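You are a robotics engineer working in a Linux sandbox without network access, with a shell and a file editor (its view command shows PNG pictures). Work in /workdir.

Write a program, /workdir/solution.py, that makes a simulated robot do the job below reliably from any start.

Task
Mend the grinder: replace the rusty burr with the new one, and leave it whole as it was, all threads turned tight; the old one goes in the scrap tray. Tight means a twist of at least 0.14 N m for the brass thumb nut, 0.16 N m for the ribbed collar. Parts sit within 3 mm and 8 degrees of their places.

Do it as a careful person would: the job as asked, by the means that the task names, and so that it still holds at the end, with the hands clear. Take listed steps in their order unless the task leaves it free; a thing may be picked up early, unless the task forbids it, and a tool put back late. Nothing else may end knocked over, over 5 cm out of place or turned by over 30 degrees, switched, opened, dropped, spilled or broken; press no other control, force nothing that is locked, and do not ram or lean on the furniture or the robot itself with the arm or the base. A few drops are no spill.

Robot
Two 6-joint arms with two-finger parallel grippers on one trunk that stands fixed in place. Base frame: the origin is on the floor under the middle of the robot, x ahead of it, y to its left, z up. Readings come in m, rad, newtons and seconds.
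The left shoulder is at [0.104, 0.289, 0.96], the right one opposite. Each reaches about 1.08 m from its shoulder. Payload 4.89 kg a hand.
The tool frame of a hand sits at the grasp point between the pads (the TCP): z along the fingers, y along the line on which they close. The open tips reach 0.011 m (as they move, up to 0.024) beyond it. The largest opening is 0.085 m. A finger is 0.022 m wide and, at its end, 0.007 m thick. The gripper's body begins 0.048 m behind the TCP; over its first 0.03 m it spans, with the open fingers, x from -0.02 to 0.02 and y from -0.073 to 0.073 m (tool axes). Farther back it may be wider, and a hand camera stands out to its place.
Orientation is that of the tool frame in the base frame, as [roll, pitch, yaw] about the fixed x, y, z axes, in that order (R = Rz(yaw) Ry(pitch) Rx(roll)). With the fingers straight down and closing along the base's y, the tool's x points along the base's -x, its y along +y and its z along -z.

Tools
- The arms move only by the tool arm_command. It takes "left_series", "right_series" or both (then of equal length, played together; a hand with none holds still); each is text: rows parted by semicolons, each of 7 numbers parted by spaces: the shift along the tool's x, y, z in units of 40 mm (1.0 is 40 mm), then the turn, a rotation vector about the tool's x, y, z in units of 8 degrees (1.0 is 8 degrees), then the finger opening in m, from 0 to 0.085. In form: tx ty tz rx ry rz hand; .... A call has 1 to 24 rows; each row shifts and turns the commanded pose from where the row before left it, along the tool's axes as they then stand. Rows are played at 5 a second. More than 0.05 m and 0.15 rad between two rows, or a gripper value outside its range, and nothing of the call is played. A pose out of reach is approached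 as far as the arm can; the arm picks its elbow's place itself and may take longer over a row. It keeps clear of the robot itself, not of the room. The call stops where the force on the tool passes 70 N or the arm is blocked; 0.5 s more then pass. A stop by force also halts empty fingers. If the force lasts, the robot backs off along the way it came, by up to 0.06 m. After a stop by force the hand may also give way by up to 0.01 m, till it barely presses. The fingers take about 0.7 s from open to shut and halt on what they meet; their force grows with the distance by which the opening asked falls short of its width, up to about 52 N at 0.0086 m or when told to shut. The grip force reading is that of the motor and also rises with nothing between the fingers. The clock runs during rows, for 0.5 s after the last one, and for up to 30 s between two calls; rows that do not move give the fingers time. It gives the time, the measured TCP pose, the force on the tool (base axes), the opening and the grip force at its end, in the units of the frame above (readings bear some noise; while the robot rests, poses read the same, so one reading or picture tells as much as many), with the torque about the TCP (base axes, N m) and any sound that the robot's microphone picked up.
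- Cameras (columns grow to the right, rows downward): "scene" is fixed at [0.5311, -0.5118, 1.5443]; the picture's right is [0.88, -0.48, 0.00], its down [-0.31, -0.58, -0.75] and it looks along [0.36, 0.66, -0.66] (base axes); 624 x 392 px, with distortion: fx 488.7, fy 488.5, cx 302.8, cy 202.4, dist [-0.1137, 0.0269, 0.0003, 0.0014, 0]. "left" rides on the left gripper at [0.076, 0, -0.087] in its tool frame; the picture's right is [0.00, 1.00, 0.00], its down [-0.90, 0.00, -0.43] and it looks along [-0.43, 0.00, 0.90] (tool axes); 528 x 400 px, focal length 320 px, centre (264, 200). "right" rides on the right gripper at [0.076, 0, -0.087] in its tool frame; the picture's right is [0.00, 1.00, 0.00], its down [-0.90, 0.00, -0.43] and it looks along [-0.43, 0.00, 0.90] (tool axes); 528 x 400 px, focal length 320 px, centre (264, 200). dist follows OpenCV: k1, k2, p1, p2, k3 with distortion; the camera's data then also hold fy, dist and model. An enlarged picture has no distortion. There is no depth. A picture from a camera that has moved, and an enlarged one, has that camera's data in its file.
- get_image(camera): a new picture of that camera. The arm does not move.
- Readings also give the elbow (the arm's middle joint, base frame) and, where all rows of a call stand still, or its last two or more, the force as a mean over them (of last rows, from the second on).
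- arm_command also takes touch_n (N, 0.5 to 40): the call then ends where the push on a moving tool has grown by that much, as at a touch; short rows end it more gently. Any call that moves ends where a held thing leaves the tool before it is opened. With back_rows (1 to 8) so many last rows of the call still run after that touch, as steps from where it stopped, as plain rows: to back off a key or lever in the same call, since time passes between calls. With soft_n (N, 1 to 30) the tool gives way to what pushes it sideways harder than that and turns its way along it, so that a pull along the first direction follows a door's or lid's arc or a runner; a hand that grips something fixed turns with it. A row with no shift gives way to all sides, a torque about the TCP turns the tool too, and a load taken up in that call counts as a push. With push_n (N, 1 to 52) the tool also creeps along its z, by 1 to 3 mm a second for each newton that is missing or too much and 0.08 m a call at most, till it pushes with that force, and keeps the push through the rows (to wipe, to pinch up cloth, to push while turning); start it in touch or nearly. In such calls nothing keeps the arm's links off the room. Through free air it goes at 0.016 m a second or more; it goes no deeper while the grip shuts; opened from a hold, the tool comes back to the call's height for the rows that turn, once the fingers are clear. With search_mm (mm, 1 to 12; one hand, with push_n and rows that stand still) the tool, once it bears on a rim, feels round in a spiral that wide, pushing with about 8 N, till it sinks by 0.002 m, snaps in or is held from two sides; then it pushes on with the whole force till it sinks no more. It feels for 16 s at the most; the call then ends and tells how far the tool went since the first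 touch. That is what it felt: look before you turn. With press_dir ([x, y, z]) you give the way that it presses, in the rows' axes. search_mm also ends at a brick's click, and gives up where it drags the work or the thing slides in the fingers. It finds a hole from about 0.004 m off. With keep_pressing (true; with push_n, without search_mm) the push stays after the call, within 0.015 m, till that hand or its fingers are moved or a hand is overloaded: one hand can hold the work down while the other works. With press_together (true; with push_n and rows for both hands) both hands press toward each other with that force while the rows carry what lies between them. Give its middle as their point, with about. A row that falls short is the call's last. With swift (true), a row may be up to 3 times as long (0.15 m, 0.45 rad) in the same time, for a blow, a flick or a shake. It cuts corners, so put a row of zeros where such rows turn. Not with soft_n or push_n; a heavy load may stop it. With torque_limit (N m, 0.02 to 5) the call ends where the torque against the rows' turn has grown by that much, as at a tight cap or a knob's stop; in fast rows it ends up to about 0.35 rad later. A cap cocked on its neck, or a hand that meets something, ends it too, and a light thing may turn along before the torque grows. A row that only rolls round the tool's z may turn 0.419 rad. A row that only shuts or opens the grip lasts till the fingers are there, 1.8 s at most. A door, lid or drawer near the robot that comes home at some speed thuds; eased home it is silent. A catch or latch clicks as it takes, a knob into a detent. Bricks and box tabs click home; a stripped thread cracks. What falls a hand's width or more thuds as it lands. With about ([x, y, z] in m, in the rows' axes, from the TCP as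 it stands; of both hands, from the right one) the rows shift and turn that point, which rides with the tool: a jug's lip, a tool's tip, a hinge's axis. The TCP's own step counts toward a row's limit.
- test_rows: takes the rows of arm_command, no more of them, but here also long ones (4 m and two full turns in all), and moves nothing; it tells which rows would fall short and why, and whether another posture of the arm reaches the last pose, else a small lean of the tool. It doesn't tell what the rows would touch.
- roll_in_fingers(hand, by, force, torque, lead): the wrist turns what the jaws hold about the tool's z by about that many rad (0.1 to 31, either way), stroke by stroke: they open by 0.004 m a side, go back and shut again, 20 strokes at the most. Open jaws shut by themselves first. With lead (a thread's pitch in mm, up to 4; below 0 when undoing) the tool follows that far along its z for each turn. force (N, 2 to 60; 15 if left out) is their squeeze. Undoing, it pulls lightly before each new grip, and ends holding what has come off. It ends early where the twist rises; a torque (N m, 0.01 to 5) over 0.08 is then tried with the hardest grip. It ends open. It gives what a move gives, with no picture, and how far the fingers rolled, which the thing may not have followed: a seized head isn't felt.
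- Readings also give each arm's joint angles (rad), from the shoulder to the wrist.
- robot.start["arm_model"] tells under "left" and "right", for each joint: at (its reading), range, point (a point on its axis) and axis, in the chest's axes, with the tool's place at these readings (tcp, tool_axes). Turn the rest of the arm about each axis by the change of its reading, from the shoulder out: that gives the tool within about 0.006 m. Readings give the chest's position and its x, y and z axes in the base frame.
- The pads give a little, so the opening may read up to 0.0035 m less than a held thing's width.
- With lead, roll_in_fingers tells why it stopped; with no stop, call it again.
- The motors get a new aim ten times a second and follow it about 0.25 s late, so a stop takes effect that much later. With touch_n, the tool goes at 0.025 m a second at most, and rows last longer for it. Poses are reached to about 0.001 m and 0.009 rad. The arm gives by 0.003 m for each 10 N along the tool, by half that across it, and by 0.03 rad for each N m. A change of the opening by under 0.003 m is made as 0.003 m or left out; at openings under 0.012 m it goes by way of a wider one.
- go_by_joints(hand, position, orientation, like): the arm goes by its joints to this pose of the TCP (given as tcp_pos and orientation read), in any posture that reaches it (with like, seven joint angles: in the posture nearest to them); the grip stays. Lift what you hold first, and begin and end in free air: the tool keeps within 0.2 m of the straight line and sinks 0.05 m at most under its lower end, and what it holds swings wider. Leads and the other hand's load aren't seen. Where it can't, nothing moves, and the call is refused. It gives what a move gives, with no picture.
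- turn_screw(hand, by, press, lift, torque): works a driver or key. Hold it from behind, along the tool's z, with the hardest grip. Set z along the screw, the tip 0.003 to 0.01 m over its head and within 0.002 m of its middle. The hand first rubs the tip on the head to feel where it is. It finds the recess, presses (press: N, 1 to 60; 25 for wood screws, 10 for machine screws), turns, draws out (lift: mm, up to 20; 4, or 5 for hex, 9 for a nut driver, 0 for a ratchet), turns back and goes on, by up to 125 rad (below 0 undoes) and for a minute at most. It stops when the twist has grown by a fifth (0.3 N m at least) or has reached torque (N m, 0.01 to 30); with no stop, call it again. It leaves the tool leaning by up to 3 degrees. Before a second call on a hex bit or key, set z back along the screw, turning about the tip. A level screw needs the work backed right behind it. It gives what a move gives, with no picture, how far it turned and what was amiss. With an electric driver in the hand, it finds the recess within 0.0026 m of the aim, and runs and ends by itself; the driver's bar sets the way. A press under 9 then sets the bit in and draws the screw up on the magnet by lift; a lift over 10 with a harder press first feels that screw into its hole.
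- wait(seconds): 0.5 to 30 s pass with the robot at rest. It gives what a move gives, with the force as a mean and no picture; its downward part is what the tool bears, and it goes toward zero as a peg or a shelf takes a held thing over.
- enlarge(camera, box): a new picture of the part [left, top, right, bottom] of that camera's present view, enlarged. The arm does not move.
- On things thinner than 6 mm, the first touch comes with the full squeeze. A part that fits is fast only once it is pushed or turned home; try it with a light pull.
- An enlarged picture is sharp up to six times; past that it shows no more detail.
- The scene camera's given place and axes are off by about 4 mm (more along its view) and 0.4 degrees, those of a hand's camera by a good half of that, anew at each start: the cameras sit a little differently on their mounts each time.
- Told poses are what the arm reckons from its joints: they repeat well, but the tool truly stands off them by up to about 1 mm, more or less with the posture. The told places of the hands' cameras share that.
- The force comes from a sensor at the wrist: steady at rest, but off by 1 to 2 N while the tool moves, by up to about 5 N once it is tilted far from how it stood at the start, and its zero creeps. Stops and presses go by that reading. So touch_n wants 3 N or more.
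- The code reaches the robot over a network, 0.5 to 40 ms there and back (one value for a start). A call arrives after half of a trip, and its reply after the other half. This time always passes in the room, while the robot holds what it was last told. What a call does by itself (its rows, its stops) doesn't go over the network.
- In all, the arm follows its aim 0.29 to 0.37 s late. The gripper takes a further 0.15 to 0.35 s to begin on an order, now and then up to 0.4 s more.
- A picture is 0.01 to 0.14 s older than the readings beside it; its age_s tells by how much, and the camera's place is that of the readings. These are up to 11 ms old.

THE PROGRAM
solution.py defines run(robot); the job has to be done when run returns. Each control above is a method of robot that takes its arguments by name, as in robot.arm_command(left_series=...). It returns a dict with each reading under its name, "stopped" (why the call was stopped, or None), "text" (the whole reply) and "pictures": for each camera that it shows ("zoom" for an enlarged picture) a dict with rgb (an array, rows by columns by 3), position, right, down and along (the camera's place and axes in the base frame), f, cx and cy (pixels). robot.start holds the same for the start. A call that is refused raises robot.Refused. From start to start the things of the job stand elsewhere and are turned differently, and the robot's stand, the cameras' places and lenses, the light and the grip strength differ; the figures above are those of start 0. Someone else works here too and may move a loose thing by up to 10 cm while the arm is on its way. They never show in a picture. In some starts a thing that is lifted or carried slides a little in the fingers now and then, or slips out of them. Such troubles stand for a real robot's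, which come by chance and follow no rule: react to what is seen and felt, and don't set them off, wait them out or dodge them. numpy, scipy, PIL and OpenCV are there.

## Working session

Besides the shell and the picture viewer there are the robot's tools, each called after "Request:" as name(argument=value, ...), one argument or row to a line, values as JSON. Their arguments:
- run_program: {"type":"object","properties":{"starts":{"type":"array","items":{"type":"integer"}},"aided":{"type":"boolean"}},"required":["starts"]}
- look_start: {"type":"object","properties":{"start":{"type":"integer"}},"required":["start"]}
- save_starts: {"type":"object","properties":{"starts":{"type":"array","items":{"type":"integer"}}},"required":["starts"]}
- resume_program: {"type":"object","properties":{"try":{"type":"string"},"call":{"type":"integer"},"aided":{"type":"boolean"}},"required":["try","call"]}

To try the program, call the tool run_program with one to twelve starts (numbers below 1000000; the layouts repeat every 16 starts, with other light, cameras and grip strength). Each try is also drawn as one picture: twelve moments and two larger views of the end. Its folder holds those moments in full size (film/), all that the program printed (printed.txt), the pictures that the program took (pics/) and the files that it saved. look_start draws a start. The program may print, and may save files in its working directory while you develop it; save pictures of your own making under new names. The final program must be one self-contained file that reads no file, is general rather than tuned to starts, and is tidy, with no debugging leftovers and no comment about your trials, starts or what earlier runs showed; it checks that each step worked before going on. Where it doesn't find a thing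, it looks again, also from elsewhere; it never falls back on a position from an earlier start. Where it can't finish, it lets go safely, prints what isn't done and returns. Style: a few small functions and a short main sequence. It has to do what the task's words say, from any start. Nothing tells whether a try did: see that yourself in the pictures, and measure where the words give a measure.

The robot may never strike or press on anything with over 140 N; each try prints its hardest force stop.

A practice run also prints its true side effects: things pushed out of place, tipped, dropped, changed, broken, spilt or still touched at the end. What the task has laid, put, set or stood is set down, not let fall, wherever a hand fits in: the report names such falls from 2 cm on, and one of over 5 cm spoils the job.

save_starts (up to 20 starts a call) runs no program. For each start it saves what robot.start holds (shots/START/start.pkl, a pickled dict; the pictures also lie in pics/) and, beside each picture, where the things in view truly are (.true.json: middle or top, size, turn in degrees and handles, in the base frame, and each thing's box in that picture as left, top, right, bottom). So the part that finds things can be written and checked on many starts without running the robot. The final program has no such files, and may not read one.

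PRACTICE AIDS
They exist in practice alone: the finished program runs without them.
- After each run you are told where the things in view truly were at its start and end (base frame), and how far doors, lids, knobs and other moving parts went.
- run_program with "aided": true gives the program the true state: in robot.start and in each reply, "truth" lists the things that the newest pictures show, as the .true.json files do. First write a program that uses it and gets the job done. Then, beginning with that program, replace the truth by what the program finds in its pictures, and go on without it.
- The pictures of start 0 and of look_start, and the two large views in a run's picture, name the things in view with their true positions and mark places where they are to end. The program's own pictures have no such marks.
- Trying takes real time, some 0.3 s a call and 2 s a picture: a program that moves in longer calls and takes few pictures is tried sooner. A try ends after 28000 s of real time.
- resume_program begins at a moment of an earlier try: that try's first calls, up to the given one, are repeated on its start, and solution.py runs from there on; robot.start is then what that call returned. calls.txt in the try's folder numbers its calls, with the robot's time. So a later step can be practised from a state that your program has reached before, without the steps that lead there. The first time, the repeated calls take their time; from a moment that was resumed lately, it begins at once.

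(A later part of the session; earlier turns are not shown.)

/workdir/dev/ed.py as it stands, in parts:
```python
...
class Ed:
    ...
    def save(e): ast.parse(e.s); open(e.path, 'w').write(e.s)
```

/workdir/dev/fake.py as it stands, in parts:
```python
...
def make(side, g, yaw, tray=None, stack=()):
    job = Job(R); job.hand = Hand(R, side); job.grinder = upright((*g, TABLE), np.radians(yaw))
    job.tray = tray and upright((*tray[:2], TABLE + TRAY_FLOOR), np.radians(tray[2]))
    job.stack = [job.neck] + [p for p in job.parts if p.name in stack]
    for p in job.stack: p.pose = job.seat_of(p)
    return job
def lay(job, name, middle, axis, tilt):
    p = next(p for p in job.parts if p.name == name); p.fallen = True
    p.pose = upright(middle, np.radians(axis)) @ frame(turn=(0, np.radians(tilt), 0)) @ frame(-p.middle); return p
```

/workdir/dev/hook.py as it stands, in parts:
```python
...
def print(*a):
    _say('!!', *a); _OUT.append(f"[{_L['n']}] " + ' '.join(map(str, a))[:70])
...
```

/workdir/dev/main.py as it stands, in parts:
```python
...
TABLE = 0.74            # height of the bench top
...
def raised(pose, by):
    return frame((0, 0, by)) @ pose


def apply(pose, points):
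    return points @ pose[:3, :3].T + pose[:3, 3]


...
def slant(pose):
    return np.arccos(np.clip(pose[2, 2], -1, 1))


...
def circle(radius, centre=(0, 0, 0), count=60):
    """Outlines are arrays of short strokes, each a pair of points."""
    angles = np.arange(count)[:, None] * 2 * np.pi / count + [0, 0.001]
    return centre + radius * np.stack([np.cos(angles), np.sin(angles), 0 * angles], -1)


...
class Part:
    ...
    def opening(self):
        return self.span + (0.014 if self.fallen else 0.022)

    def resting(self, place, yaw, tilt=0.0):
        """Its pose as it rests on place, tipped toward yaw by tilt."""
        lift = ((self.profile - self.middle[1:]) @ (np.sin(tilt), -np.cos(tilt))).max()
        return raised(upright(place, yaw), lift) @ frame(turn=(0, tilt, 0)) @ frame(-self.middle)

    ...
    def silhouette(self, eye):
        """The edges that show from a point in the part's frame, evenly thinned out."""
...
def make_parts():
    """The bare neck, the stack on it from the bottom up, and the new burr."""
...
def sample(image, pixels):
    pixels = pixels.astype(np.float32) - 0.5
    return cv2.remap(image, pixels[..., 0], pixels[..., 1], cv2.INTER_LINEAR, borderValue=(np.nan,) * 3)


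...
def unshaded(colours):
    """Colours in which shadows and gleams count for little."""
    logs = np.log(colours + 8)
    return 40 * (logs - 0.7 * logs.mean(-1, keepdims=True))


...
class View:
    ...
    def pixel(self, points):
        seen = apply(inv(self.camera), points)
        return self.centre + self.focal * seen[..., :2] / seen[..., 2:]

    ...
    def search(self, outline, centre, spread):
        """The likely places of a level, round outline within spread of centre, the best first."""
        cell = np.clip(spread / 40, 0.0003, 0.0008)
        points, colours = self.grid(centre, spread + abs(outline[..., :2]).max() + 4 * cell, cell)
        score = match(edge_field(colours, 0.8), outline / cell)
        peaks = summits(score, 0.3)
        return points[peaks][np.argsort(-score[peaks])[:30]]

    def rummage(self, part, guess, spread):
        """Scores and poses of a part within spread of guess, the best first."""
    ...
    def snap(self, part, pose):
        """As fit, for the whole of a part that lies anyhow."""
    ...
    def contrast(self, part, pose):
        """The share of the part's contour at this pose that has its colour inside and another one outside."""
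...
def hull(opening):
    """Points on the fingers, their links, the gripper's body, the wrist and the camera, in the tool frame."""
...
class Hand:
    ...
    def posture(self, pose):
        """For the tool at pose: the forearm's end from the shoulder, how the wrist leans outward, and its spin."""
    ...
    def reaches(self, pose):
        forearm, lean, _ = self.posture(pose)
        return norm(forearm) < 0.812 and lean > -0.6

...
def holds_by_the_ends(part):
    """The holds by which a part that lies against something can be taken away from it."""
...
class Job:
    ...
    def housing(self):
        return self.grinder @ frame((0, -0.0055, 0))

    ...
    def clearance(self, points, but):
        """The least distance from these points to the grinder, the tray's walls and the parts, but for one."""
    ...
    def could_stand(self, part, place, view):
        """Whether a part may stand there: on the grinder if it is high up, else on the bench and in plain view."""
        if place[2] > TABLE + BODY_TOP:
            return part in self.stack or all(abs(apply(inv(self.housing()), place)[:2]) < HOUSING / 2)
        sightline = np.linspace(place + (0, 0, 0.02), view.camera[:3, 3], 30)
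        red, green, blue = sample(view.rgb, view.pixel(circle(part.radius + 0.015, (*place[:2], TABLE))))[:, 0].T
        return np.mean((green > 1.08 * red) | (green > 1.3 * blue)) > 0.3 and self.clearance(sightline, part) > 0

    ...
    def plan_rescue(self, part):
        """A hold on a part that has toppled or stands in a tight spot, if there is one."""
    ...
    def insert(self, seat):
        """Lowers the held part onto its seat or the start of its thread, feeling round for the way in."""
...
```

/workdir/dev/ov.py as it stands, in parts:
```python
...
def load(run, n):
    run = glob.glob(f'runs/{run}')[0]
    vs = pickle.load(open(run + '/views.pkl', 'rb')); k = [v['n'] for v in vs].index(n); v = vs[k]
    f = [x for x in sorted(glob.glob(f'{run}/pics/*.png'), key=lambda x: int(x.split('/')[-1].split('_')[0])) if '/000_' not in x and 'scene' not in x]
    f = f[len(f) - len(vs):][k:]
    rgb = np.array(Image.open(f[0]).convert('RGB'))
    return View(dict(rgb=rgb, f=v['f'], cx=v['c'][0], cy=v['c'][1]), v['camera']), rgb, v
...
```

```bash
cd /workdir; grep -n -A40 "mount lid" runs/046_start11/log.txt | cut -c1-210 | head -60; echo; grep -n -A25 "INJECTED" runs/046_start15/log.txt | cut -c1-200
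```

```text
118:[310 989s] ===== mount lid
119-[313 993s] located lid [631.46 265.74 747.88] sl 1.6 share 0.87 vs expected [-0.1   0.72  1.02] err [  8.58  -2.24 -10.36] yaw -70.6 true 161.0 tilt 180  G -70.0
120-[315 997s] !! the fingers met something on their way to the lid
121-[315 997s] RECOVER holding None [0.6313, 0.2658, 0.7904] ff 0.1
122-[319 1000s] located lid [631.4  266.01 747.77] sl 1.6 share 0.87 vs expected [-0.06  0.27 -0.12] err [  8.52  -1.97 -10.48] yaw -70.6 true 161.0 tilt 180  G -70.0
123-[321 1005s] !! the fingers met something on their way to the lid
124-[321 1005s] RECOVER holding None [0.6314, 0.2669, 0.7904] ff 0.1
125-[325 1009s] located lid [633.95 265.23 743.76] sl 1.5 share 0.82 vs expected [ 2.55 -0.78 -4.01] err [ 11.04  -2.84 -14.49] yaw -70.6 true 161.0 tilt 180  G -70.0
126-[327 1013s] !! the fingers met something on their way to the lid
127-[327 1013s] RECOVER holding None [0.634, 0.2647, 0.7904] ff 0.1
128-[331 1017s] located lid [633.79 265.25 743.31] sl 0.3 share 0.83 vs expected [-0.17  0.02 -0.45] err [ 10.78  -2.73 -14.94] yaw -70.6 true 161.0 tilt 180  G -70.0
129-[333 1022s] !! the fingers met something on their way to the lid
130-[333 1022s] RECOVER holding None [0.6336, 0.2653, 0.7905] ff 0.0
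131-[337 1028s] located lid [633.66 265.14 743.52] sl 0.3 share 0.82 vs expected [-0.13 -0.11  0.21] err [ 10.65  -2.84 -14.73] yaw -70.6 true 161.0 tilt 180  G -70.0
132-[339 1033s] !! the fingers met something on their way to the lid
133-[339 1033s] RECOVER holding None [0.6331, 0.2656, 0.7905] ff 0.0
134-[343 1038s] located lid [633.53 265.4  743.29] sl 0.3 share 0.87 vs expected [-0.13  0.26 -0.22] err [ 10.53  -2.58 -14.96] yaw -70.6 true 161.0 tilt 180  G -70.0
135-[345 1043s] !! the fingers met something on their way to the lid
136-[345 1043s] RECOVER holding None [0.6343, 0.2653, 0.7906] ff 0.2
137-[349 1049s] located lid [633.88 265.17 743.13] sl 0.2 share 0.83 vs expected [ 0.35 -0.23 -0.16] err [ 10.88  -2.82 -15.12] yaw -70.6 true 161.0 tilt 180  G -70.0
138-[351 1053s] !! the fingers met something on their way to the lid
139-[351 1053s] RECOVER holding None [0.6337, 0.2648, 0.7904] ff 0.1
140-[355 1056s] located lid [633.76 265.44 743.54] sl 0.4 share 0.87 vs expected [-0.12  0.27  0.41] err [ 10.74  -2.54 -14.71] yaw -70.6 true 161.0 tilt 180  G -70.0
141-[357 1062s] !! the fingers met something on their way to the lid
142-[357 1062s] RECOVER holding None [0.6333, 0.2653, 0.7904] ff 0.0
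143-[361 1068s] located lid [633.89 265.02 743.  ] sl 0.3 share 0.90 vs expected [ 0.13 -0.42 -0.54] err [ 10.88  -2.97 -15.25] yaw -70.6 true 161.0 tilt 180  G -70.0
144-[363 1072s] !! the fingers met something on their way to the lid
145-[363 1072s] RECOVER holding None [0.634, 0.2653, 0.7905] ff 0.0
146-[367 1076s] located lid [634.17 264.64 743.44] sl 0.4 share 0.87 vs expected [ 0.28 -0.38  0.44] err [ 10.15  -3.35 -14.81] yaw -70.6 true 161.0 tilt 180  G -70.0
147-[369 1080s] !! the fingers met something on their way to the lid
148-[369 1080s] RECOVER holding None [0.6351, 0.2647, 0.7905] ff 0.4
149-[373 1084s] located lid [634.03 264.95 743.08] sl 0.2 share 0.83 vs expected [-0.15  0.31 -0.36] err [ 11.03  -3.04 -15.17] yaw -70.6 true 161.0 tilt 180  G -70.0
150-[373 1084s] !! Stopped: giving up on the lid. Not done: fit the lid, check the scrap tray
151-[375 1088s] end; cpu 14

11:[32 38s] INJECTED DROP lid [0.8081, 0.2154, 0.9926]
12-[32 38s] !! the lid slipped out of the fingers
13-[32 38s] RECOVER holding None [0.8081, 0.2154, 0.9926] ff 34.0
14-[36 42s]     no lid [808.37 215.32 748.5 ] share 0.15
15-[38 44s]     no lid [808.37 215.32 748.5 ] share 0.15
16-[42 49s]     searching 0 lid ([0.673, 0.653, 0.754], [0.74, 0.768], 'tilt', 0, 'yaw', -123.0)
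17-[48 52s]     no lid [850.82 149.35 936.52] share 0.45
18-[77 97s]     searching 1 lid ([0.673, 0.653, 0.754], [0.74, 0.768], 'tilt', 0, 'yaw', -123.0)
19-[111 146s]     searching 2 lid ([0.673, 0.653, 0.754], [0.74, 0.768], 'tilt', 0, 'yaw', -123.0)
20-[117 148s]     no lid [790.02 204.55 936.52] share 0.43
21-[118 148s]     no lid [783.62 199.75 936.52] share 0.47
22-[148 195s]     searching 3 lid ([0.673, 0.653, 0.754], [0.74, 0.768], 'tilt', 0, 'yaw', -123.0)
23-[183 240s] !! the lid is nowhere to be seen
24-[183 240s] RECOVER holding None [0.8741, 0.3519, 1.1374] ff 0.0
25-[188 246s]     no lid [808.37 215.32 748.5 ] share 0.08
26-[190 248s]     no lid [808.37 215.32 748.5 ] share 0.08
27-[193 252s]     searching 0 lid ([0.673, 0.653, 0.754], [0.74, 0.768], 'tilt', 0, 'yaw', -123.0)
28-[199 254s]     no lid [850.02 149.35 936.52] share 0.42
29-[228 299s]     searching 1 lid ([0.673, 0.653, 0.754], [0.74, 0.768], 'tilt', 0, 'yaw', -123.0)
30-[261 346s]     searching 2 lid ([0.673, 0.653, 0.754], [0.74, 0.768], 'tilt', 0, 'yaw', -123.0)
31-[264 346s]     no lid [818.82 -29.85 748.5 ] share 0.42
32-[267 348s]     no lid [790.82 204.55 936.52] share 0.42
33-[268 348s]     no lid [790.82 198.95 936.52] share 0.42
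34-[269 348s]     no lid [782.02 198.95 936.52] share 0.45
35-[298 389s]     searching 3 lid ([0.673, 0.653, 0.754], [0.74, 0.768], 'tilt', 0, 'yaw', -123.0)
36-[306 392s]     no lid [826.82 173.35 936.52] share 0.42
```

View /workdir/runs/046_start11/film.png

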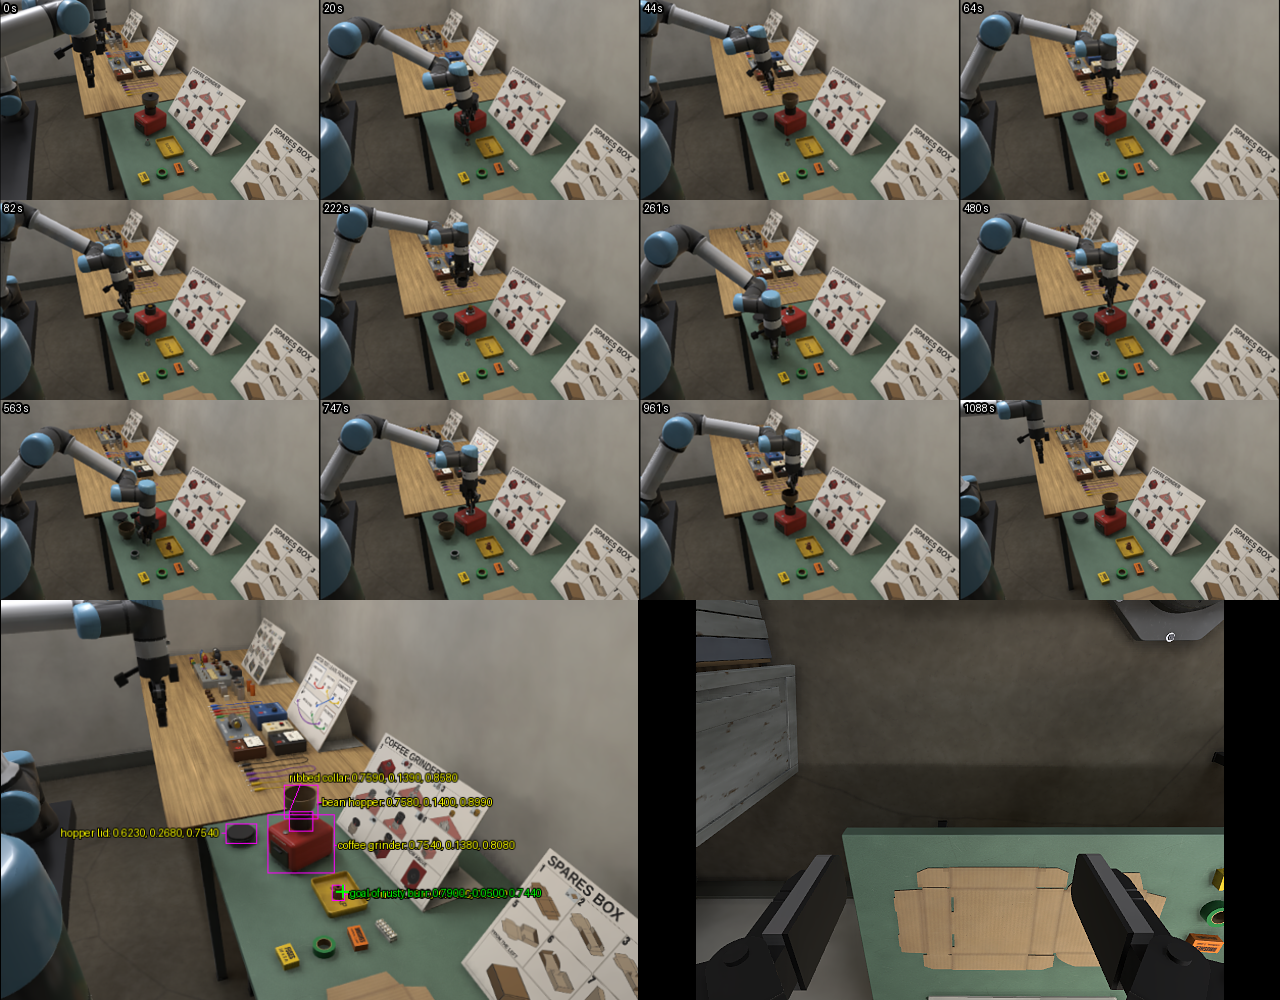

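```bash
cd /workdir; grep -A45 "INJECTED" runs/046_start7/log.txt | cut -c1-200 | head -48; echo; grep -A50 "INJECTED DROP rusty" runs/046_start10/log.txt | cut -c1-200|head -60; echo;  grep -A40 "put_aside thumb" runs/046_start12/log.txt | cut -c1-200; grep -B2 -A3 "slipped" runs/046_start12/log.txt | cut -c1-200
```

```text
[97 247s] INJECTED DROP ring burr [0.8057, 0.3052, 0.9538]
[97 247s] !! the ring burr slipped out of the fingers
[97 247s] RECOVER holding None [0.8057, 0.3052, 0.9538] ff 38.0
[101 253s]     no ring burr [805.95 305.22 765.  ] share 0.27
[104 258s]     searching 0 ring burr ([0.715, 0.384, 0.76], [0.738, 0.783], 'tilt', 90, 'yaw', 144.0)
[110 261s]     no ring burr [814.53 247.13 860.17] share 0.49
[111 261s]     no ring burr [814.53 253.53 860.17] share 0.45
[115 262s]     no ring burr [811.33 246.33 863.  ] share 0.50
[125 279s]     tumbled 0.1 ring burr [712.36 382.69 760.94] tilt 93 axis 54 share 0.62
[128 285s]     tumbled 0.015 ring burr [714.41 383.82 760.48] tilt 90 axis -126 share 0.58
[128 285s] located ring burr [707.08 373.7  760.56] sl 89.6 share 0.58 vs expected [-98.87  68.48  -4.44] err [-0.59 -0.18  0.48] yaw 54.2 true 144.0 tilt 90  G -112.8
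[131 291s]   rescue ring burr slant 90 -> 18 span 39.0 tool tilt 7 in part 83 spin -0.84
[135 301s]   took ring burr tilt 7 op 0.0484 ff 51.0
[140 311s]   lower gap -0.2 F [-0.8, -0.1, -2.3]
[146 320s]     not tumbled ring burr [720.52 510.22 769.63]
[147 320s] located ring burr [719.43 514.59 738.12] sl 178.4 share 0.40 vs expected [ -1.09   4.37 -31.51]   G -112.6
[151 327s]   rescue ring burr slant 178 -> 107 span 39.0 tool tilt 28 in part 150 spin -0.13
[155 343s]   took ring burr tilt 28 op 0.0395 ff 49.5
[160 353s]   lower gap 0.6 F [0.1, -1.7, 1.2]
[164 358s]     not tumbled ring burr [643.05 514.41 760.09]
[166 361s]     not tumbled ring burr [643.05 514.41 760.09]
[170 367s]     searching 0 ring burr ([0.636, 0.502, 0.763], [0.737, 0.79], 'tilt', 108, 'yaw', -115.0)
[176 369s]     no ring burr [813.73 247.13 860.17] share 0.44
[177 369s]     no ring burr [814.53 254.33 860.17] share 0.48
[182 371s]     no ring burr [811.33 246.33 863.  ] share 0.44
[207 420s]     searching 1 ring burr None
[218 423s]     no ring burr [831.33 254.33 863.  ] share 0.42
[222 426s]     tumbled 0.1 ring burr [637.37 502.36 762.69] tilt 103 axis 65 share 0.76
[225 432s]     not tumbled ring burr [642.61 513.35 759.88]
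[227 435s]     not tumbled ring burr [642.61 513.35 759.88]
[250 484s]     searching 2 ring burr None
[287 540s]     searching 3 ring burr ([0.636, 0.502, 0.763], [0.737, 0.79], 'tilt', 108, 'yaw', -115.0)
[293 542s]     no ring burr [822.53 265.53 860.17] share 0.45
[294 542s]     no ring burr [817.73 260.73 860.17] share 0.42
[298 544s]     no ring burr [820.13 267.93 863.  ] share 0.43
[302 547s]     tumbled 0.1 ring burr [636.93 501.54 762.63] tilt 103 axis 67 share 0.67
[305 553s]     not tumbled ring burr [641.71 512.77 759.91]
[307 556s]     not tumbled ring burr [641.71 512.77 759.91]
[328 599s]     tumbled 0.1 ring burr [892.49 285.2  878.34] tilt 92 axis -74 share 0.64
[330 603s]     not tumbled ring burr [895.93 273.19 877.98]
[332 606s]     not tumbled ring burr [895.93 273.19 877.98]
[332 606s] !! the ring burr is nowhere to be seen
[332 606s] RECOVER holding None [0.9094, 0.275, 0.9748] ff 0.0
[337 611s] located hopper [676.91 314.22 810.26] sl 0.1 share 1.00 vs expected [-0.15 -0.1   0.12] err [-0.09  0.22  0.26] yaw -146.9 true -148.0 tilt 0  G -112.8
[340 614s]   rescue hopper slant 0 -> 0 span 5.0 tool tilt 0 in part 0 spin 0.06
[344 623s]   took hopper tilt 0 op 0.0039 ff 48.0

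[216 620s] INJECTED DROP rusty burr [0.728, 0.0299, 0.9651]
[216 620s] !! the rusty burr slipped out of the fingers
[216 620s] RECOVER holding None [0.728, 0.0299, 0.9651] ff 27.7
[221 626s]     searching 0 rusty burr ([0.764, 0.02, 0.755], [0.74, 0.77], 'tilt', 0, 'yaw', 41.0)
[223 626s]     no rusty burr [882.14 -43.44 770.  ] share 1.00
[229 628s]     no rusty burr [709.34 154.16 865.5 ] share 0.42
[234 630s]     no rusty burr [706.14 153.36 868.  ] share 0.43
[248 657s]     tumbled 0.1 rusty burr [1002.97  -26.04  752.11] tilt 96 axis 75 share 0.52
[251 668s] calibrate right True [ 0.09 -0.94 -2.41]
[251 668s] HAND right
[254 674s]     not tumbled rusty burr [1006.75  -11.6   750.57]
[256 676s]     not tumbled rusty burr [1006.75  -11.6   750.57]
[258 685s] HAND left
[268 708s]     searching 1 rusty burr ([0.764, 0.02, 0.755], [0.74, 0.77], 'tilt', 0, 'yaw', 41.0)
[269 708s]     no rusty burr [884.54 -45.84 770.  ] share 1.00
[305 763s]     searching 2 rusty burr ([0.764, 0.02, 0.755], [0.74, 0.77], 'tilt', 0, 'yaw', 41.0)
[308 763s]     no rusty burr [886.14 -48.24 770.  ] share 1.00
[338 809s]     tumbled 0.1 rusty burr [ 827.77 -264.24  753.16] tilt 91 axis 176 share 0.60
[341 815s]     not tumbled rusty burr [ 812.81 -263.11  752.83]
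[343 818s]     not tumbled rusty burr [ 812.81 -263.11  752.83]
[348 828s]     searching 3 rusty burr None
[350 828s]     no rusty burr [818.14 -90.64 770.  ] share 0.45
[359 832s]     no rusty burr [662.14  66.16 868.  ] share 0.45
[383 878s] !! the rusty burr is nowhere to be seen
[383 878s] RECOVER holding None [0.7899, 0.1903, 1.1372] ff 0.1
[388 885s] located ring burr [629.96 196.82 765.26] sl 0.4 share 0.80 vs expected [-0.07  0.11 -0.14] err [-1.04  0.82  0.26] yaw 107.2 true -73.0 tilt 0  G -38.0
[391 889s]   rescue ring burr slant 0 -> 0 span 39.0 tool tilt 0 in part 0 spin 0.33
[395 899s]   took ring burr tilt 0 op 0.0408 ff 36.8
[400 906s]   hold ring burr in tool [ 0.27 -0.   12.54] changed [0.   0.   0.41] turn 0.0 share 0.95 op 0.0408 ff 37.7
[402 909s]   lower gap -0.3 F [0.2, 0.5, 1.0]
[408 917s] located collar [927.91 176.63 778.36] sl 0.3 share 0.78 vs expected [0.16 0.15 0.08] err [-1.09  0.63  1.36] yaw -38.0 true -38.0 tilt 0  G -38.2
[412 923s]   rescue collar slant 0 -> 0 span 56.0 tool tilt 0 in part 0 spin 0.01
[416 934s]   took collar tilt 0 op 0.056 ff 37.5
[421 942s]   hold collar in tool [-0.91 -0.   -3.16] changed [0.   0.   1.21] turn 0.0 share 0.85 op 0.056 ff 37.6
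[423 945s]   lower gap 0.3 F [0.2, 0.4, 1.8]
[429 953s]     searching 0 rusty burr None
[431 953s]     no rusty burr [882.94 -42.64 770.  ] share 1.00
[432 953s]     no rusty burr [881.34 -49.04 770.  ] share 1.00
[435 955s]     no rusty burr [651.74  37.36 865.5 ] share 0.43
[466 1006s]     searching 1 rusty burr ([0.764, 0.02, 0.755], [0.74, 0.77], 'tilt', 0, 'yaw', 41.0)
[467 1006s]     no rusty burr [884.54 -45.84 770.  ] share 1.00
[503 1061s]     searching 2 rusty burr ([0.764, 0.02, 0.755], [0.74, 0.77], 'tilt', 0, 'yaw', 41.0)
[506 1061s]     no rusty burr [883.74 -49.84 770.  ] share 1.00
[536 1108s]     tumbled 0.1 rusty burr [ 827.18 -263.54  754.05] tilt 88 axis -5 share 0.66
[537 1115s] HAND right
[540 1123s]     not tumbled rusty burr [ 842.12 -264.79  754.6 ]
[542 1125s]     not tumbled rusty burr [ 842.12 -264.79  754.6 ]
[544 1132s] HAND left
[548 1141s]     searching 3 rusty burr None
[550 1141s]     no rusty burr [818.14 -91.44 770.  ] share 0.46
[551 1141s]     no rusty burr [882.14 -41.84 770.  ] share 1.00

[149 310s] ===== put_aside thumb nut
[155 318s] located thumb nut [808.12 191.59 879.29] sl 0.5 share 0.98 vs expected [0.18 0.03 0.29] err [-0.88 -1.41  0.29] yaw -100.6 true -100.0 tilt 0 SEATED G -100.6
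[158 397s]   roll -31 rolled -15.184 z 0.895 F [0.9, 0.1, 0.7] 
[159 464s]   roll -31 rolled -12.566 z 0.8968 F [0.5, 0.2, 0.1] 
[160 529s]   roll -31 rolled -12.741 z 0.9043 F [0.6, 0.1, -0.5] it has come off its thread and is still held
[162 531s]   took thumb nut tilt 1 op 0.0204 ff 38.7
[163 532s]   STOP stopped in row 1 (left hand): the held thing left the tool; the commanded pose is now the measured one
[163 532s] !! the thumb nut slipped out of the fingers
[163 532s] RECOVER holding None [0.8083, 0.1916, 0.9403] ff 27.8
[164 533s]   SOUND ['heard: thud']
[167 540s]     no thumb nut [808.12 191.59 879.29] share 0.42
[169 541s]     no thumb nut [808.12 191.59 879.29] share 0.30
[172 546s]     searching 0 thumb nut None
[187 551s]     tumbled 0.1 thumb nut [841.28 256.93 751.09] tilt 85 axis -84 share 0.56
[190 556s]     not tumbled thumb nut [841.97 249.99 751.73]
[192 558s]     not tumbled thumb nut [841.97 249.99 751.73]
[201 573s]     tumbled 0.1 thumb nut [841.25 257.75 752.07] tilt 73 axis -85 share 0.57
[203 577s]     not tumbled thumb nut [841.87 251.08 754.09]
[205 579s]     not tumbled thumb nut [841.87 251.08 754.09]
[215 601s]     tumbled 0.1 thumb nut [1018.68   64.53  750.67] tilt 89 axis -94 share 0.56
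[218 607s]     not tumbled thumb nut [1018.21   57.55  750.84]
[220 609s]     not tumbled thumb nut [1018.21   57.55  750.84]
[225 618s]     searching 1 thumb nut ([0.845, 0.257, 0.75], [0.736, 0.765], 'tilt', 90, 'yaw', 96.0)
[258 668s]     searching 2 thumb nut None
[273 675s]     tumbled 0.1 thumb nut [841.62 254.49 750.56] tilt 91 axis -174 share 0.76
[276 680s]     tumbled 0.015 thumb nut [843.59 255.16 750.51] tilt 90 axis -174 share 0.83
[276 680s] located thumb nut [836.63 254.43 750.52] sl 89.9 share 0.83 vs expected [28.25 62.76 -3.48] err [-1.41 -1.84  0.51] yaw -174.0 true 96.0 tilt 90  G -100.6
[279 684s]   no rescue thumb nut
[279 684s] !! the fingers cannot get at the thumb nut
[279 684s] RECOVER holding None [0.5371, 0.1416, 1.1274] ff 0.2
[284 690s]     tumbled 0.015 thumb nut [843.53 255.61 750.51] tilt 90 axis 6 share 0.93
[284 690s] located thumb nut [850.5  256.33 750.5 ] sl 90.1 share 0.93 vs expected [13.86  1.9  -0.02] err [-1.47 -1.39  0.51] yaw -174.1 true 96.0 tilt 90  G -100.6
[287 694s]   no rescue thumb nut
[287 694s] !! the fingers cannot get at the thumb nut
[287 694s] RECOVER holding None [0.5376, 0.1414, 1.1267] ff 0.0
[292 700s]     tumbled 0.015 thumb nut [843.3  255.09 750.53] tilt 90 axis 6 share 0.93
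[292 700s] located thumb nut [850.26 255.81 750.5 ] sl 90.2 share 0.93 vs expected [-0.23 -0.52 -0.  ] err [-1.7  -1.91  0.53] yaw 5.9 true 96.0 tilt 90  G -100.6
[295 704s]   no rescue thumb nut
[295 704s] !! the fingers cannot get at the thumb nut
[295 704s] RECOVER holding None [0.5379, 0.1415, 1.1266] ff 0.0
[300 710s]     tumbled 0.015 thumb nut [843.46 255.26 750.52] tilt 90 axis 6 share 0.88
[31 38s]   SOUND ['heard: thud']
[32 39s] INJECTED DROP lid [0.7737, 0.1271, 0.993]
[32 39s] !! the lid slipped out of the fingers
[32 39s] RECOVER holding None [0.7737, 0.1271, 0.993] ff 27.3
[36 43s]     no lid [773.34 126.89 748.5 ] share 0.07
[38 45s]     no lid [773.34 126.89 748.5 ] share 0.07
--
[57 72s]   took hopper tilt 0 op 0.0036 ff 34.5
[60 76s] INJECTED DROP hopper [0.7962, 0.1905, 0.9986]
[60 76s] !! the hopper slipped out of the fingers
[60 76s] RECOVER holding None [0.7962, 0.1905, 0.9986] ff 31.2
[64 80s]     no hopper [801.42 150.84 810.  ] share 0.12
[66 81s]     no hopper [801.42 150.84 810.  ] share 0.04
--
[162 531s]   took thumb nut tilt 1 op 0.0204 ff 38.7
[163 532s]   STOP stopped in row 1 (left hand): the held thing left the tool; the commanded pose is now the measured one
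[163 532s] !! the thumb nut slipped out of the fingers
[163 532s] RECOVER holding None [0.8083, 0.1916, 0.9403] ff 27.8
[164 533s]   SOUND ['heard: thud']
[167 540s]     no thumb nut [808.12 191.59 879.29] share 0.42
```

View /workdir/runs/046_start10/film.png

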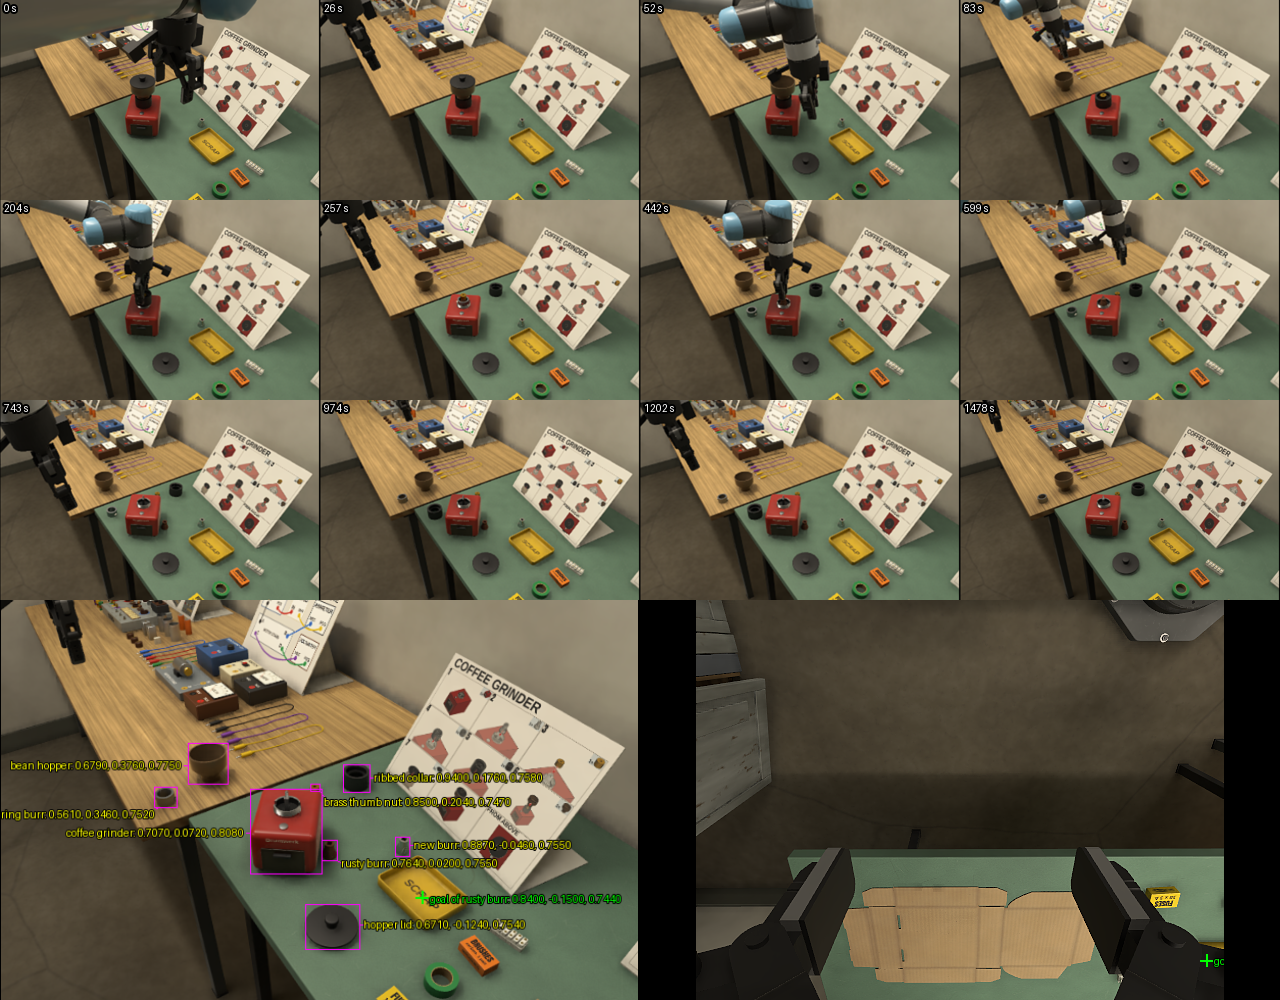

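```bash
cd /workdir; cat dev/ov.py; cat dev/ovt.py; python3 dev/ovt.py 046_start7 128 146 147 164 166 225
```

```text
"""overlay fits: python3 dev/ov.py out.png run:call ..."""
import sys, pickle, glob, numpy as np, cv2
sys.path.insert(0, 'dev')
from main import *
from PIL import Image
def load(run, n):
    run = glob.glob(f'runs/{run}')[0]
    vs = pickle.load(open(run + '/views.pkl', 'rb')); k = [v['n'] for v in vs].index(n); v = vs[k]
    f = [x for x in sorted(glob.glob(f'{run}/pics/*.png'), key=lambda x: int(x.split('/')[-1].split('_')[0])) if '/000_' not in x and 'scene' not in x]
    f = f[len(f) - len(vs):][k:]
    rgb = np.array(Image.open(f[0]).convert('RGB'))
    return View(dict(rgb=rgb, f=v['f'], cx=v['c'][0], cy=v['c'][1]), v['camera']), rgb, v
def draw(rgb, view, outline, pose, col=(255, 0, 255)):
    for x, y in view.pixel(apply(pose, outline[:, 0])):
        cv2.circle(rgb, (int((x - .5) * 16), int((y - .5) * 16)), 14, col, -1, cv2.LINE_AA, 4)
if __name__ == '__main__':
    parts = {p.name: p for p in make_parts()}
    ims = []
    for a in sys.argv[2:]:
        run, n = a.split(':'); view, rgb, v = load(run, int(n)); rgb = rgb.copy()
        for name, guess, fit, share, ok in v.get('shows', [])[-1:]:
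            draw(rgb, view, parts[name].outline, fit)
        ims.append(cv2.resize(rgb, (624, 472)))
    while len(ims) % 2: ims.append(0 * ims[0])
    Image.fromarray(np.vstack([np.hstack(ims[k:k + 2]) for k in range(0, len(ims), 2)])).save(sys.argv[1])
"""overlay tumbled fits: python3 dev/ovt.py run call ..."""
import sys; sys.path.insert(0, 'dev')
from main import *
from ov import load, draw
from PIL import Image
parts = {p.name: p for p in make_parts()}; ims = []; run = None
for a in sys.argv[1:]:
    if '_' in a: run = a; continue
    view, rgb, v = load(run, int(a)); rgb = rgb.copy()
    if 'tumbled' in v and v['tumbled'][3] is not None:
        name, guess, spread, pose = v['tumbled']; draw(rgb, view, parts[name].silhouette(apply(inv(pose), view.camera[:3, 3])), pose)
    else:
        for name, guess, fit, share, ok in v.get('shows', [])[-1:]: draw(rgb, view, parts[name].outline, fit, (0, 255, 0) if ok else (255, 0, 0))
    rgb = cv2.resize(rgb, (480, 364), interpolation=cv2.INTER_AREA); cv2.putText(rgb, a, (5, 20), 0, 0.6, (255, 255, 0), 2); ims.append(rgb)
n = min(3, len(ims))
while len(ims) % n: ims.append(0 * ims[0])
Image.fromarray(np.vstack([np.hstack(ims[k:k + n]) for k in range(0, len(ims), n)])).save('dev/o.png')
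```

View /workdir/dev/o.png

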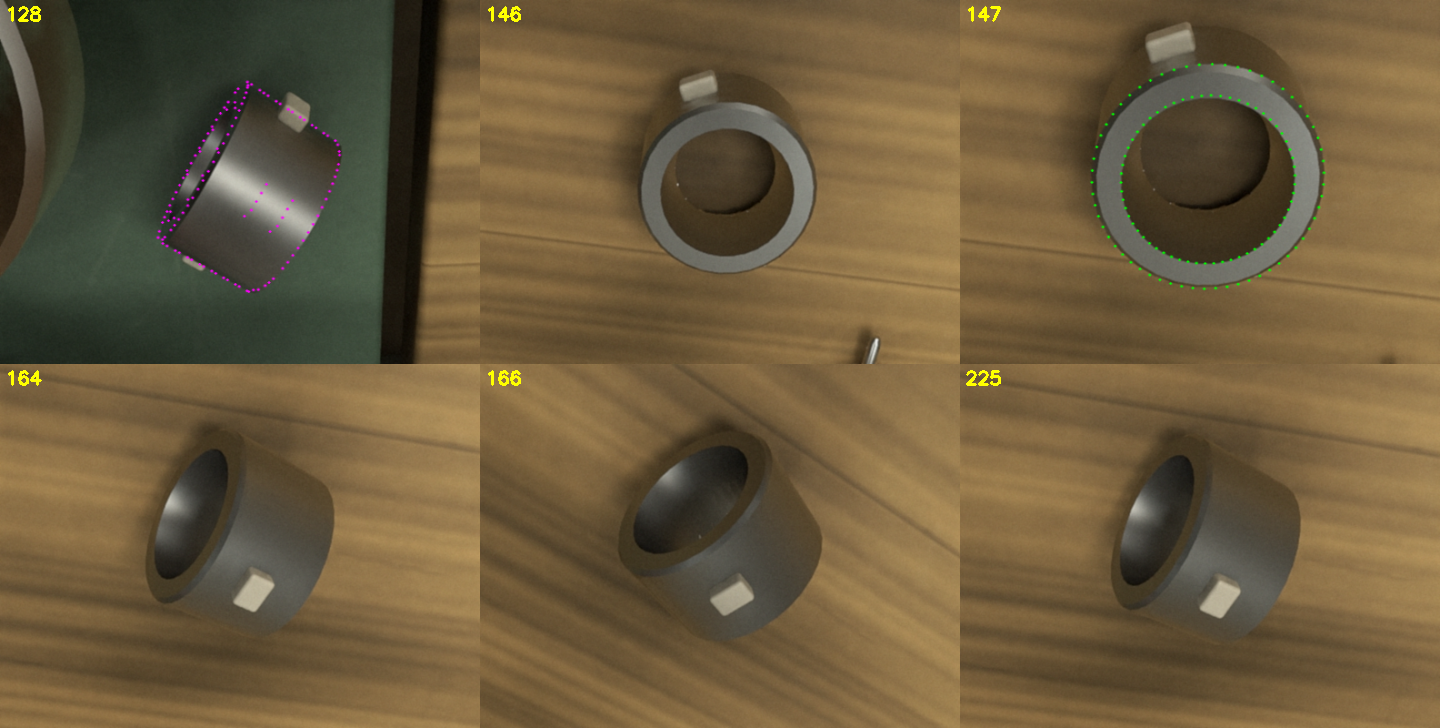

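```bash
cd /workdir; cat dev/fake.py; cat dev/t23.py; cat > dev/t30.py <<'EOF'
import sys; sys.path.insert(0, 'dev')
from main import *
from ov import load
parts = {p.name: p for p in make_parts()}
for n in (164, 166, 225, 227, 305):
    view, rgb, v = load('046_start7', n); name, guess, spread, _ = v['tumbled']; part = parts[name]
    for s, p in view.rummage(part, guess, spread)[:3]:
        p, share = view.snap(part, p)
        middle, outline = view.pixel(apply(p, part.middle)), part.silhouette(apply(inv(p), view.camera[:3, 3]))
        rays = view.pixel(apply(p, outline[:, 0])) - middle
        sectors = np.round(np.arctan2(*rays.T) * 12 / np.pi) % 24
        rim = np.array([max(rays[sectors == sector], key=norm) for sector in np.unique(sectors)])
        inner, outer = sample(view.rgb, middle + np.multiply.outer((0.85, 1.15), rim))
        r, g, b = np.median(inner, 0)
        print(n, '%.2f share %.2f slant %.0f contrast %.2f r/b %.2f g/r %.2f' % (s, share, np.degrees(slant(p)), view.contrast(part, p), r / b, g / r), apply(p, part.middle).round(3), np.mean(norm(unshaded(inner) - unshaded(outer), axis=1) > 3))
EOF
python3 dev/t30.py; python3 - <<'EOF'
import pickle
vs = pickle.load(open('/workdir/runs/046_start10/views.pkl','rb'))
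print([(v['n'], v['by']) for v in vs if 216 < v['n'] < 385 and v['by'] in ('overlook',)])
EOF
```

```text
import sys; sys.path.insert(0, 'dev')
from main import *
np.set_printoptions(precision=3, suppress=True, linewidth=200)
class R:
    start = {'stopped': None, 'text': '', **{f'{s}_tcp_pos': [0.55, y, 1.15] for s, y in (('left', .45), ('right', -.2))}, **{f'{s}_orientation': [np.pi, 0, np.pi] for s in ('left', 'right')}}
def make(side, g, yaw, tray=None, stack=()):
    job = Job(R); job.hand = Hand(R, side); job.grinder = upright((*g, TABLE), np.radians(yaw))
    job.tray = tray and upright((*tray[:2], TABLE + TRAY_FLOOR), np.radians(tray[2]))
    job.stack = [job.neck] + [p for p in job.parts if p.name in stack]
    for p in job.stack: p.pose = job.seat_of(p)
    return job
def lay(job, name, middle, axis, tilt):
    p = next(p for p in job.parts if p.name == name); p.fallen = True
    p.pose = upright(middle, np.radians(axis)) @ frame(turn=(0, np.radians(tilt), 0)) @ frame(-p.middle); return p
"""tumbled on every recorded view in which the true part lies within the searched patch; and false positives elsewhere"""
import sys, glob, pickle; sys.path.insert(0, 'dev')
from main import *
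from ov import load
from multiprocessing import Pool
np.set_printoptions(precision=1, suppress=True)
N = {'thumb nut': 'brass thumb nut', 'collar': 'ribbed collar', 'hopper': 'bean hopper', 'lid': 'hopper lid'}
parts = {p.name: p for p in make_parts()}
def one(a):
    run, v, t, there = a
    name, guess, spread, old = v['tumbled']; part = parts[name]
    view, rgb, _ = load(run, v['n'])
    others = [np.array(o['centre']) for o in v['truth'] if o['name'] in [N.get(k, k) for k in parts] and o is not t]
    level = part.ground(guess)[2]
    pose = view.tumbled(part, guess, spread, lambda p: (level > 0.8 or part.may_rest(p)) and abs(part.ground(p)[2] - level) < 0.014 and all(norm((apply(p, part.middle) - o)[:2]) > 0.015 for o in others))
    ok = pose is not None and t is not None and norm((apply(pose, part.middle) - t['centre'])[:2]) < 0.004 + part.radius / 8 and min(abs(np.degrees(slant(pose)) - t['tilt']), abs(180 - np.degrees(slant(pose)) - t['tilt']) + 8) < 12
    kind = 'hit' if ok else 'MISS' if pose is None and there else 'none' if pose is None else 'WRONG' if there else 'FALSE'
    return kind, run, v['n'], name, spread, t and t['tilt'], pose is not None and ('%.0f share %.2f' % (np.degrees(slant(pose)), view.snap(part, pose)[1]) + ' c %.2f' % view.contrast(part, pose), apply(pose, part.middle) * 1e3)
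jobs = []
for run in sorted(sum((glob.glob(f'runs/{r}') for r in sys.argv[2:]), [])):
    seen = set(); last = {}
    for v in pickle.load(open(run + '/views.pkl', 'rb')):
        last.update({t['name']: t for t in v['truth'] or []})
        if 'tumbled' not in v: continue
        name, guess, spread, _ = v['tumbled']; part = parts[name]
        t = next((t for t in v['truth'] if t['name'] == N.get(name, name)), None) or last.get(N.get(name, name))
        there = t is not None and abs((apply(guess, part.middle) - t['centre'])[:2]).max() < spread and abs(t['centre'][2] - apply(guess, part.middle)[2]) < 0.03
        key = (name, spread, tuple(np.round(guess[:2, 3] / 0.01)), tuple(np.round(v['camera'][:3, 3] / 0.02)), round(heading(v['tool']), 1))
        if key in seen: continue
        seen.add(key)
        if there or sys.argv[1] == 'all' or sys.argv[1] == 'old' and v['tumbled'][3] is not None: jobs.append((run[5:], v, t, there))
with Pool(2) as p: res = p.map(one, jobs, 2)
for r in res:
    if r[0] not in ('hit', 'none') and (r[1], r[3]) != ('039_start7', 'hopper'): print(*r)
print({k: sum(r[0] == k for r in res) for k in ('hit', 'MISS', 'WRONG', 'FALSE', 'none')})
164 2.47 share 0.35 slant 89 contrast 0.92 r/b 1.73 g/r 0.86 [0.639 0.506 0.759] 0.9166666666666666
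164 2.32 share 0.33 slant 88 contrast 0.83 r/b 1.42 g/r 0.90 [0.644 0.51  0.745] 0.8333333333333334
164 1.90 share 0.27 slant 44 contrast 0.92 r/b 1.87 g/r 0.84 [0.639 0.503 0.756] 0.9166666666666666
166 2.16 share 0.34 slant 148 contrast 0.96 r/b 1.70 g/r 0.87 [0.637 0.504 0.762] 0.9583333333333334
166 2.16 share 0.33 slant 41 contrast 0.92 r/b 1.80 g/r 0.85 [0.637 0.503 0.763] 0.9166666666666666
166 1.89 share 0.28 slant 158 contrast 0.88 r/b 1.66 g/r 0.88 [0.637 0.505 0.76 ] 0.875
225 2.42 share 0.33 slant 89 contrast 0.96 r/b 1.69 g/r 0.87 [0.64  0.508 0.758] 0.9583333333333334
225 2.17 share 0.41 slant 88 contrast 0.88 r/b 1.80 g/r 0.85 [0.638 0.506 0.762] 0.875
225 1.95 share 0.31 slant 90 contrast 0.88 r/b 1.52 g/r 0.87 [0.635 0.497 0.763] 0.875
227 2.18 share 0.32 slant 155 contrast 0.96 r/b 1.61 g/r 0.86 [0.64  0.508 0.754] 0.9583333333333334
227 2.12 share 0.33 slant 41 contrast 0.96 r/b 1.75 g/r 0.86 [0.637 0.503 0.763] 0.9583333333333334
227 2.10 share 0.54 slant 48 contrast 0.50 r/b 1.83 g/r 0.80 [0.631 0.483 0.756] 0.5
305 2.27 share 0.29 slant 88 contrast 0.88 r/b 1.60 g/r 0.86 [0.642 0.509 0.756] 0.875
305 2.11 share 0.34 slant 91 contrast 0.83 r/b 1.70 g/r 0.85 [0.638 0.507 0.762] 0.8333333333333334
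305 1.93 share 0.30 slant 45 contrast 0.96 r/b 1.55 g/r 0.87 [0.641 0.503 0.755] 0.9583333333333334
[(221, 'overlook'), (226, 'overlook'), (231, 'overlook'), (251, 'overlook'), (268, 'overlook'), (273, 'overlook'), (278, 'overlook'), (305, 'overlook'), (310, 'overlook'), (315, 'overlook'), (348, 'overlook'), (353, 'overlook'), (358, 'overlook')]
```

```bash
cd /workdir; cat > dev/t31.py <<'EOF'
import sys; sys.path.insert(0, 'dev')
from fake import *
from ov import load
from PIL import Image
job = make('left', (0.710, 0.076), -38); part = job.parts[0]; ims = []
true = np.array([0.764, 0.020, 0.770])
for n in (221, 268, 305, 348):
    view, rgb, v = load('046_start10', n)
    places = view.search(part.outline, np.array([0.71, 0.076, 0.77]), 0.45)
    d = norm(places - true, axis=1); k = d.argmin()
    red, green, blue = sample(view.rgb, view.pixel(circle(part.radius + 0.015, (*true[:2], TABLE))))[:, 0].T
    print(n, len(places), k, d[k], job.could_stand(part, true, view), np.mean((green > 1.08 * red) | (green > 1.3 * blue)), job.clearance(np.linspace(true + (0, 0, 0.02), view.camera[:3, 3], 30), part))
    x, y = view.pixel(true).astype(int); ims.append(cv2.resize(rgb[max(y-50,0):y+50, max(x-50,0):x+50], (400, 400), interpolation=cv2.INTER_CUBIC))
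Image.fromarray(np.hstack(ims)).save('dev/o.png')
EOF
python3 dev/t31.py
```

```text
221 30 1 0.0342811901777054 False 0.38333333333333336 -0.005467408412266783
268 30 23 0.0008944271909999508 True 0.5666666666666667 0.008332625971084189
305 30 0 0.07278351461697904 True 0.8666666666666667 0.005148161190644977
348 30 15 0.02381596103456675 False 0.0 -0.008
```

View /workdir/dev/o.png

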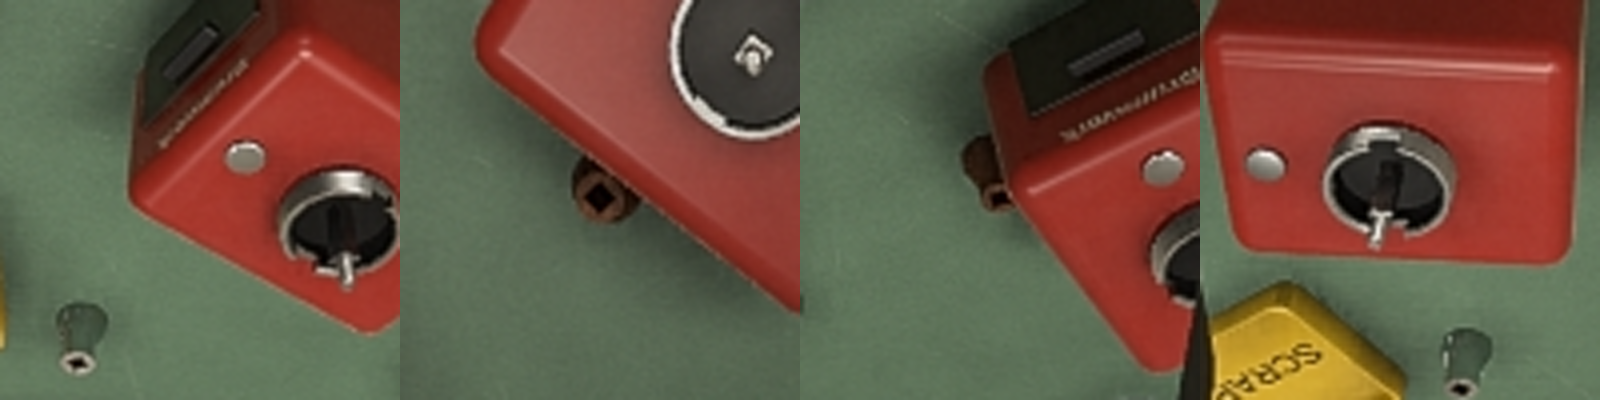

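```bash
cd /workdir; cat > dev/t32.py <<'EOF'
import sys; sys.path.insert(0, 'dev')
from fake import *
job = make('left', (0.8081, 0.1916), -100.6, (0.854, -0.055, 177), ['rusty burr'])
for name, xy in (('ring burr', (0.779, 0.053)), ('hopper', (0.696, 0.279)), ('lid', (0.677, -0.003)), ('collar', (0.748, 0.472)), ('new burr', (0.716, -0.045))):
    p = next(p for p in job.parts if p.name == name); p.pose = p.resting((*xy, TABLE), 0)
nut = lay(job, 'thumb nut', (0.8435, 0.2555, 0.7505), 6, 90)
print(apply(inv(job.housing()), np.array([0.8435, 0.2555, 0.7505])))
print(job.plan_rescue(nut))
nut.pose = nut.resting((0.8435, 0.2555, TABLE), np.radians(6), np.pi / 2)
for hold, cost in holds_by_the_ends(nut):
    tool = nut.pose @ hold; f, lean, spin = job.hand.posture(tool)
    c = job.clearance(apply(tool, hull(nut.opening())), nut)
    if c > -0.004: print('tilt %.2f' % (np.pi - slant(tool)), tool[:3, 2], 'clear %.1f' % (c * 1e3), 'low %.1f' % (1e3 * (apply(tool, hull(nut.span))[:, 2].min() - TABLE)), 'spin %.2f lean %.2f' % (spin, lean), job.hand.reaches(raised(tool, .025)), 'forearm %.3f' % job.clearance((f + job.hand.shoulder)[None], nut))
EOF
python3 dev/t32.py
```

```text
[-0.069  0.029  0.01 ]
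None
tilt 0.83 [-0.061 -0.735 -0.676] clear -3.6 low -19.8 spin 1.71 lean -0.30 True forearm 0.180
tilt 0.90 [ 0.082 -0.779 -0.622] clear -3.5 low -25.3 spin 1.77 lean -0.15 True forearm 0.152
tilt 0.92 [-0.041 -0.792 -0.609] clear -2.9 low -31.6 spin 1.75 lean -0.34 True forearm 0.167
tilt 0.92 [ 0.205 -0.766 -0.609] clear -3.8 low -31.6 spin 1.78 lean 0.04 True forearm 0.130
tilt 0.90 [ 0.082 -0.779 -0.622] clear -3.5 low 0.0 spin -1.37 lean -0.15 True forearm 0.152
tilt 0.92 [-0.041 -0.792 -0.609] clear -2.9 low -2.8 spin -1.39 lean -0.34 True forearm 0.167
tilt 0.92 [ 0.205 -0.766 -0.609] clear -3.8 low -2.8 spin -1.36 lean 0.04 True forearm 0.130
tilt 0.83 [-0.061 -0.735 -0.676] clear -3.6 low -2.3 spin -1.43 lean -0.30 True forearm 0.180
```

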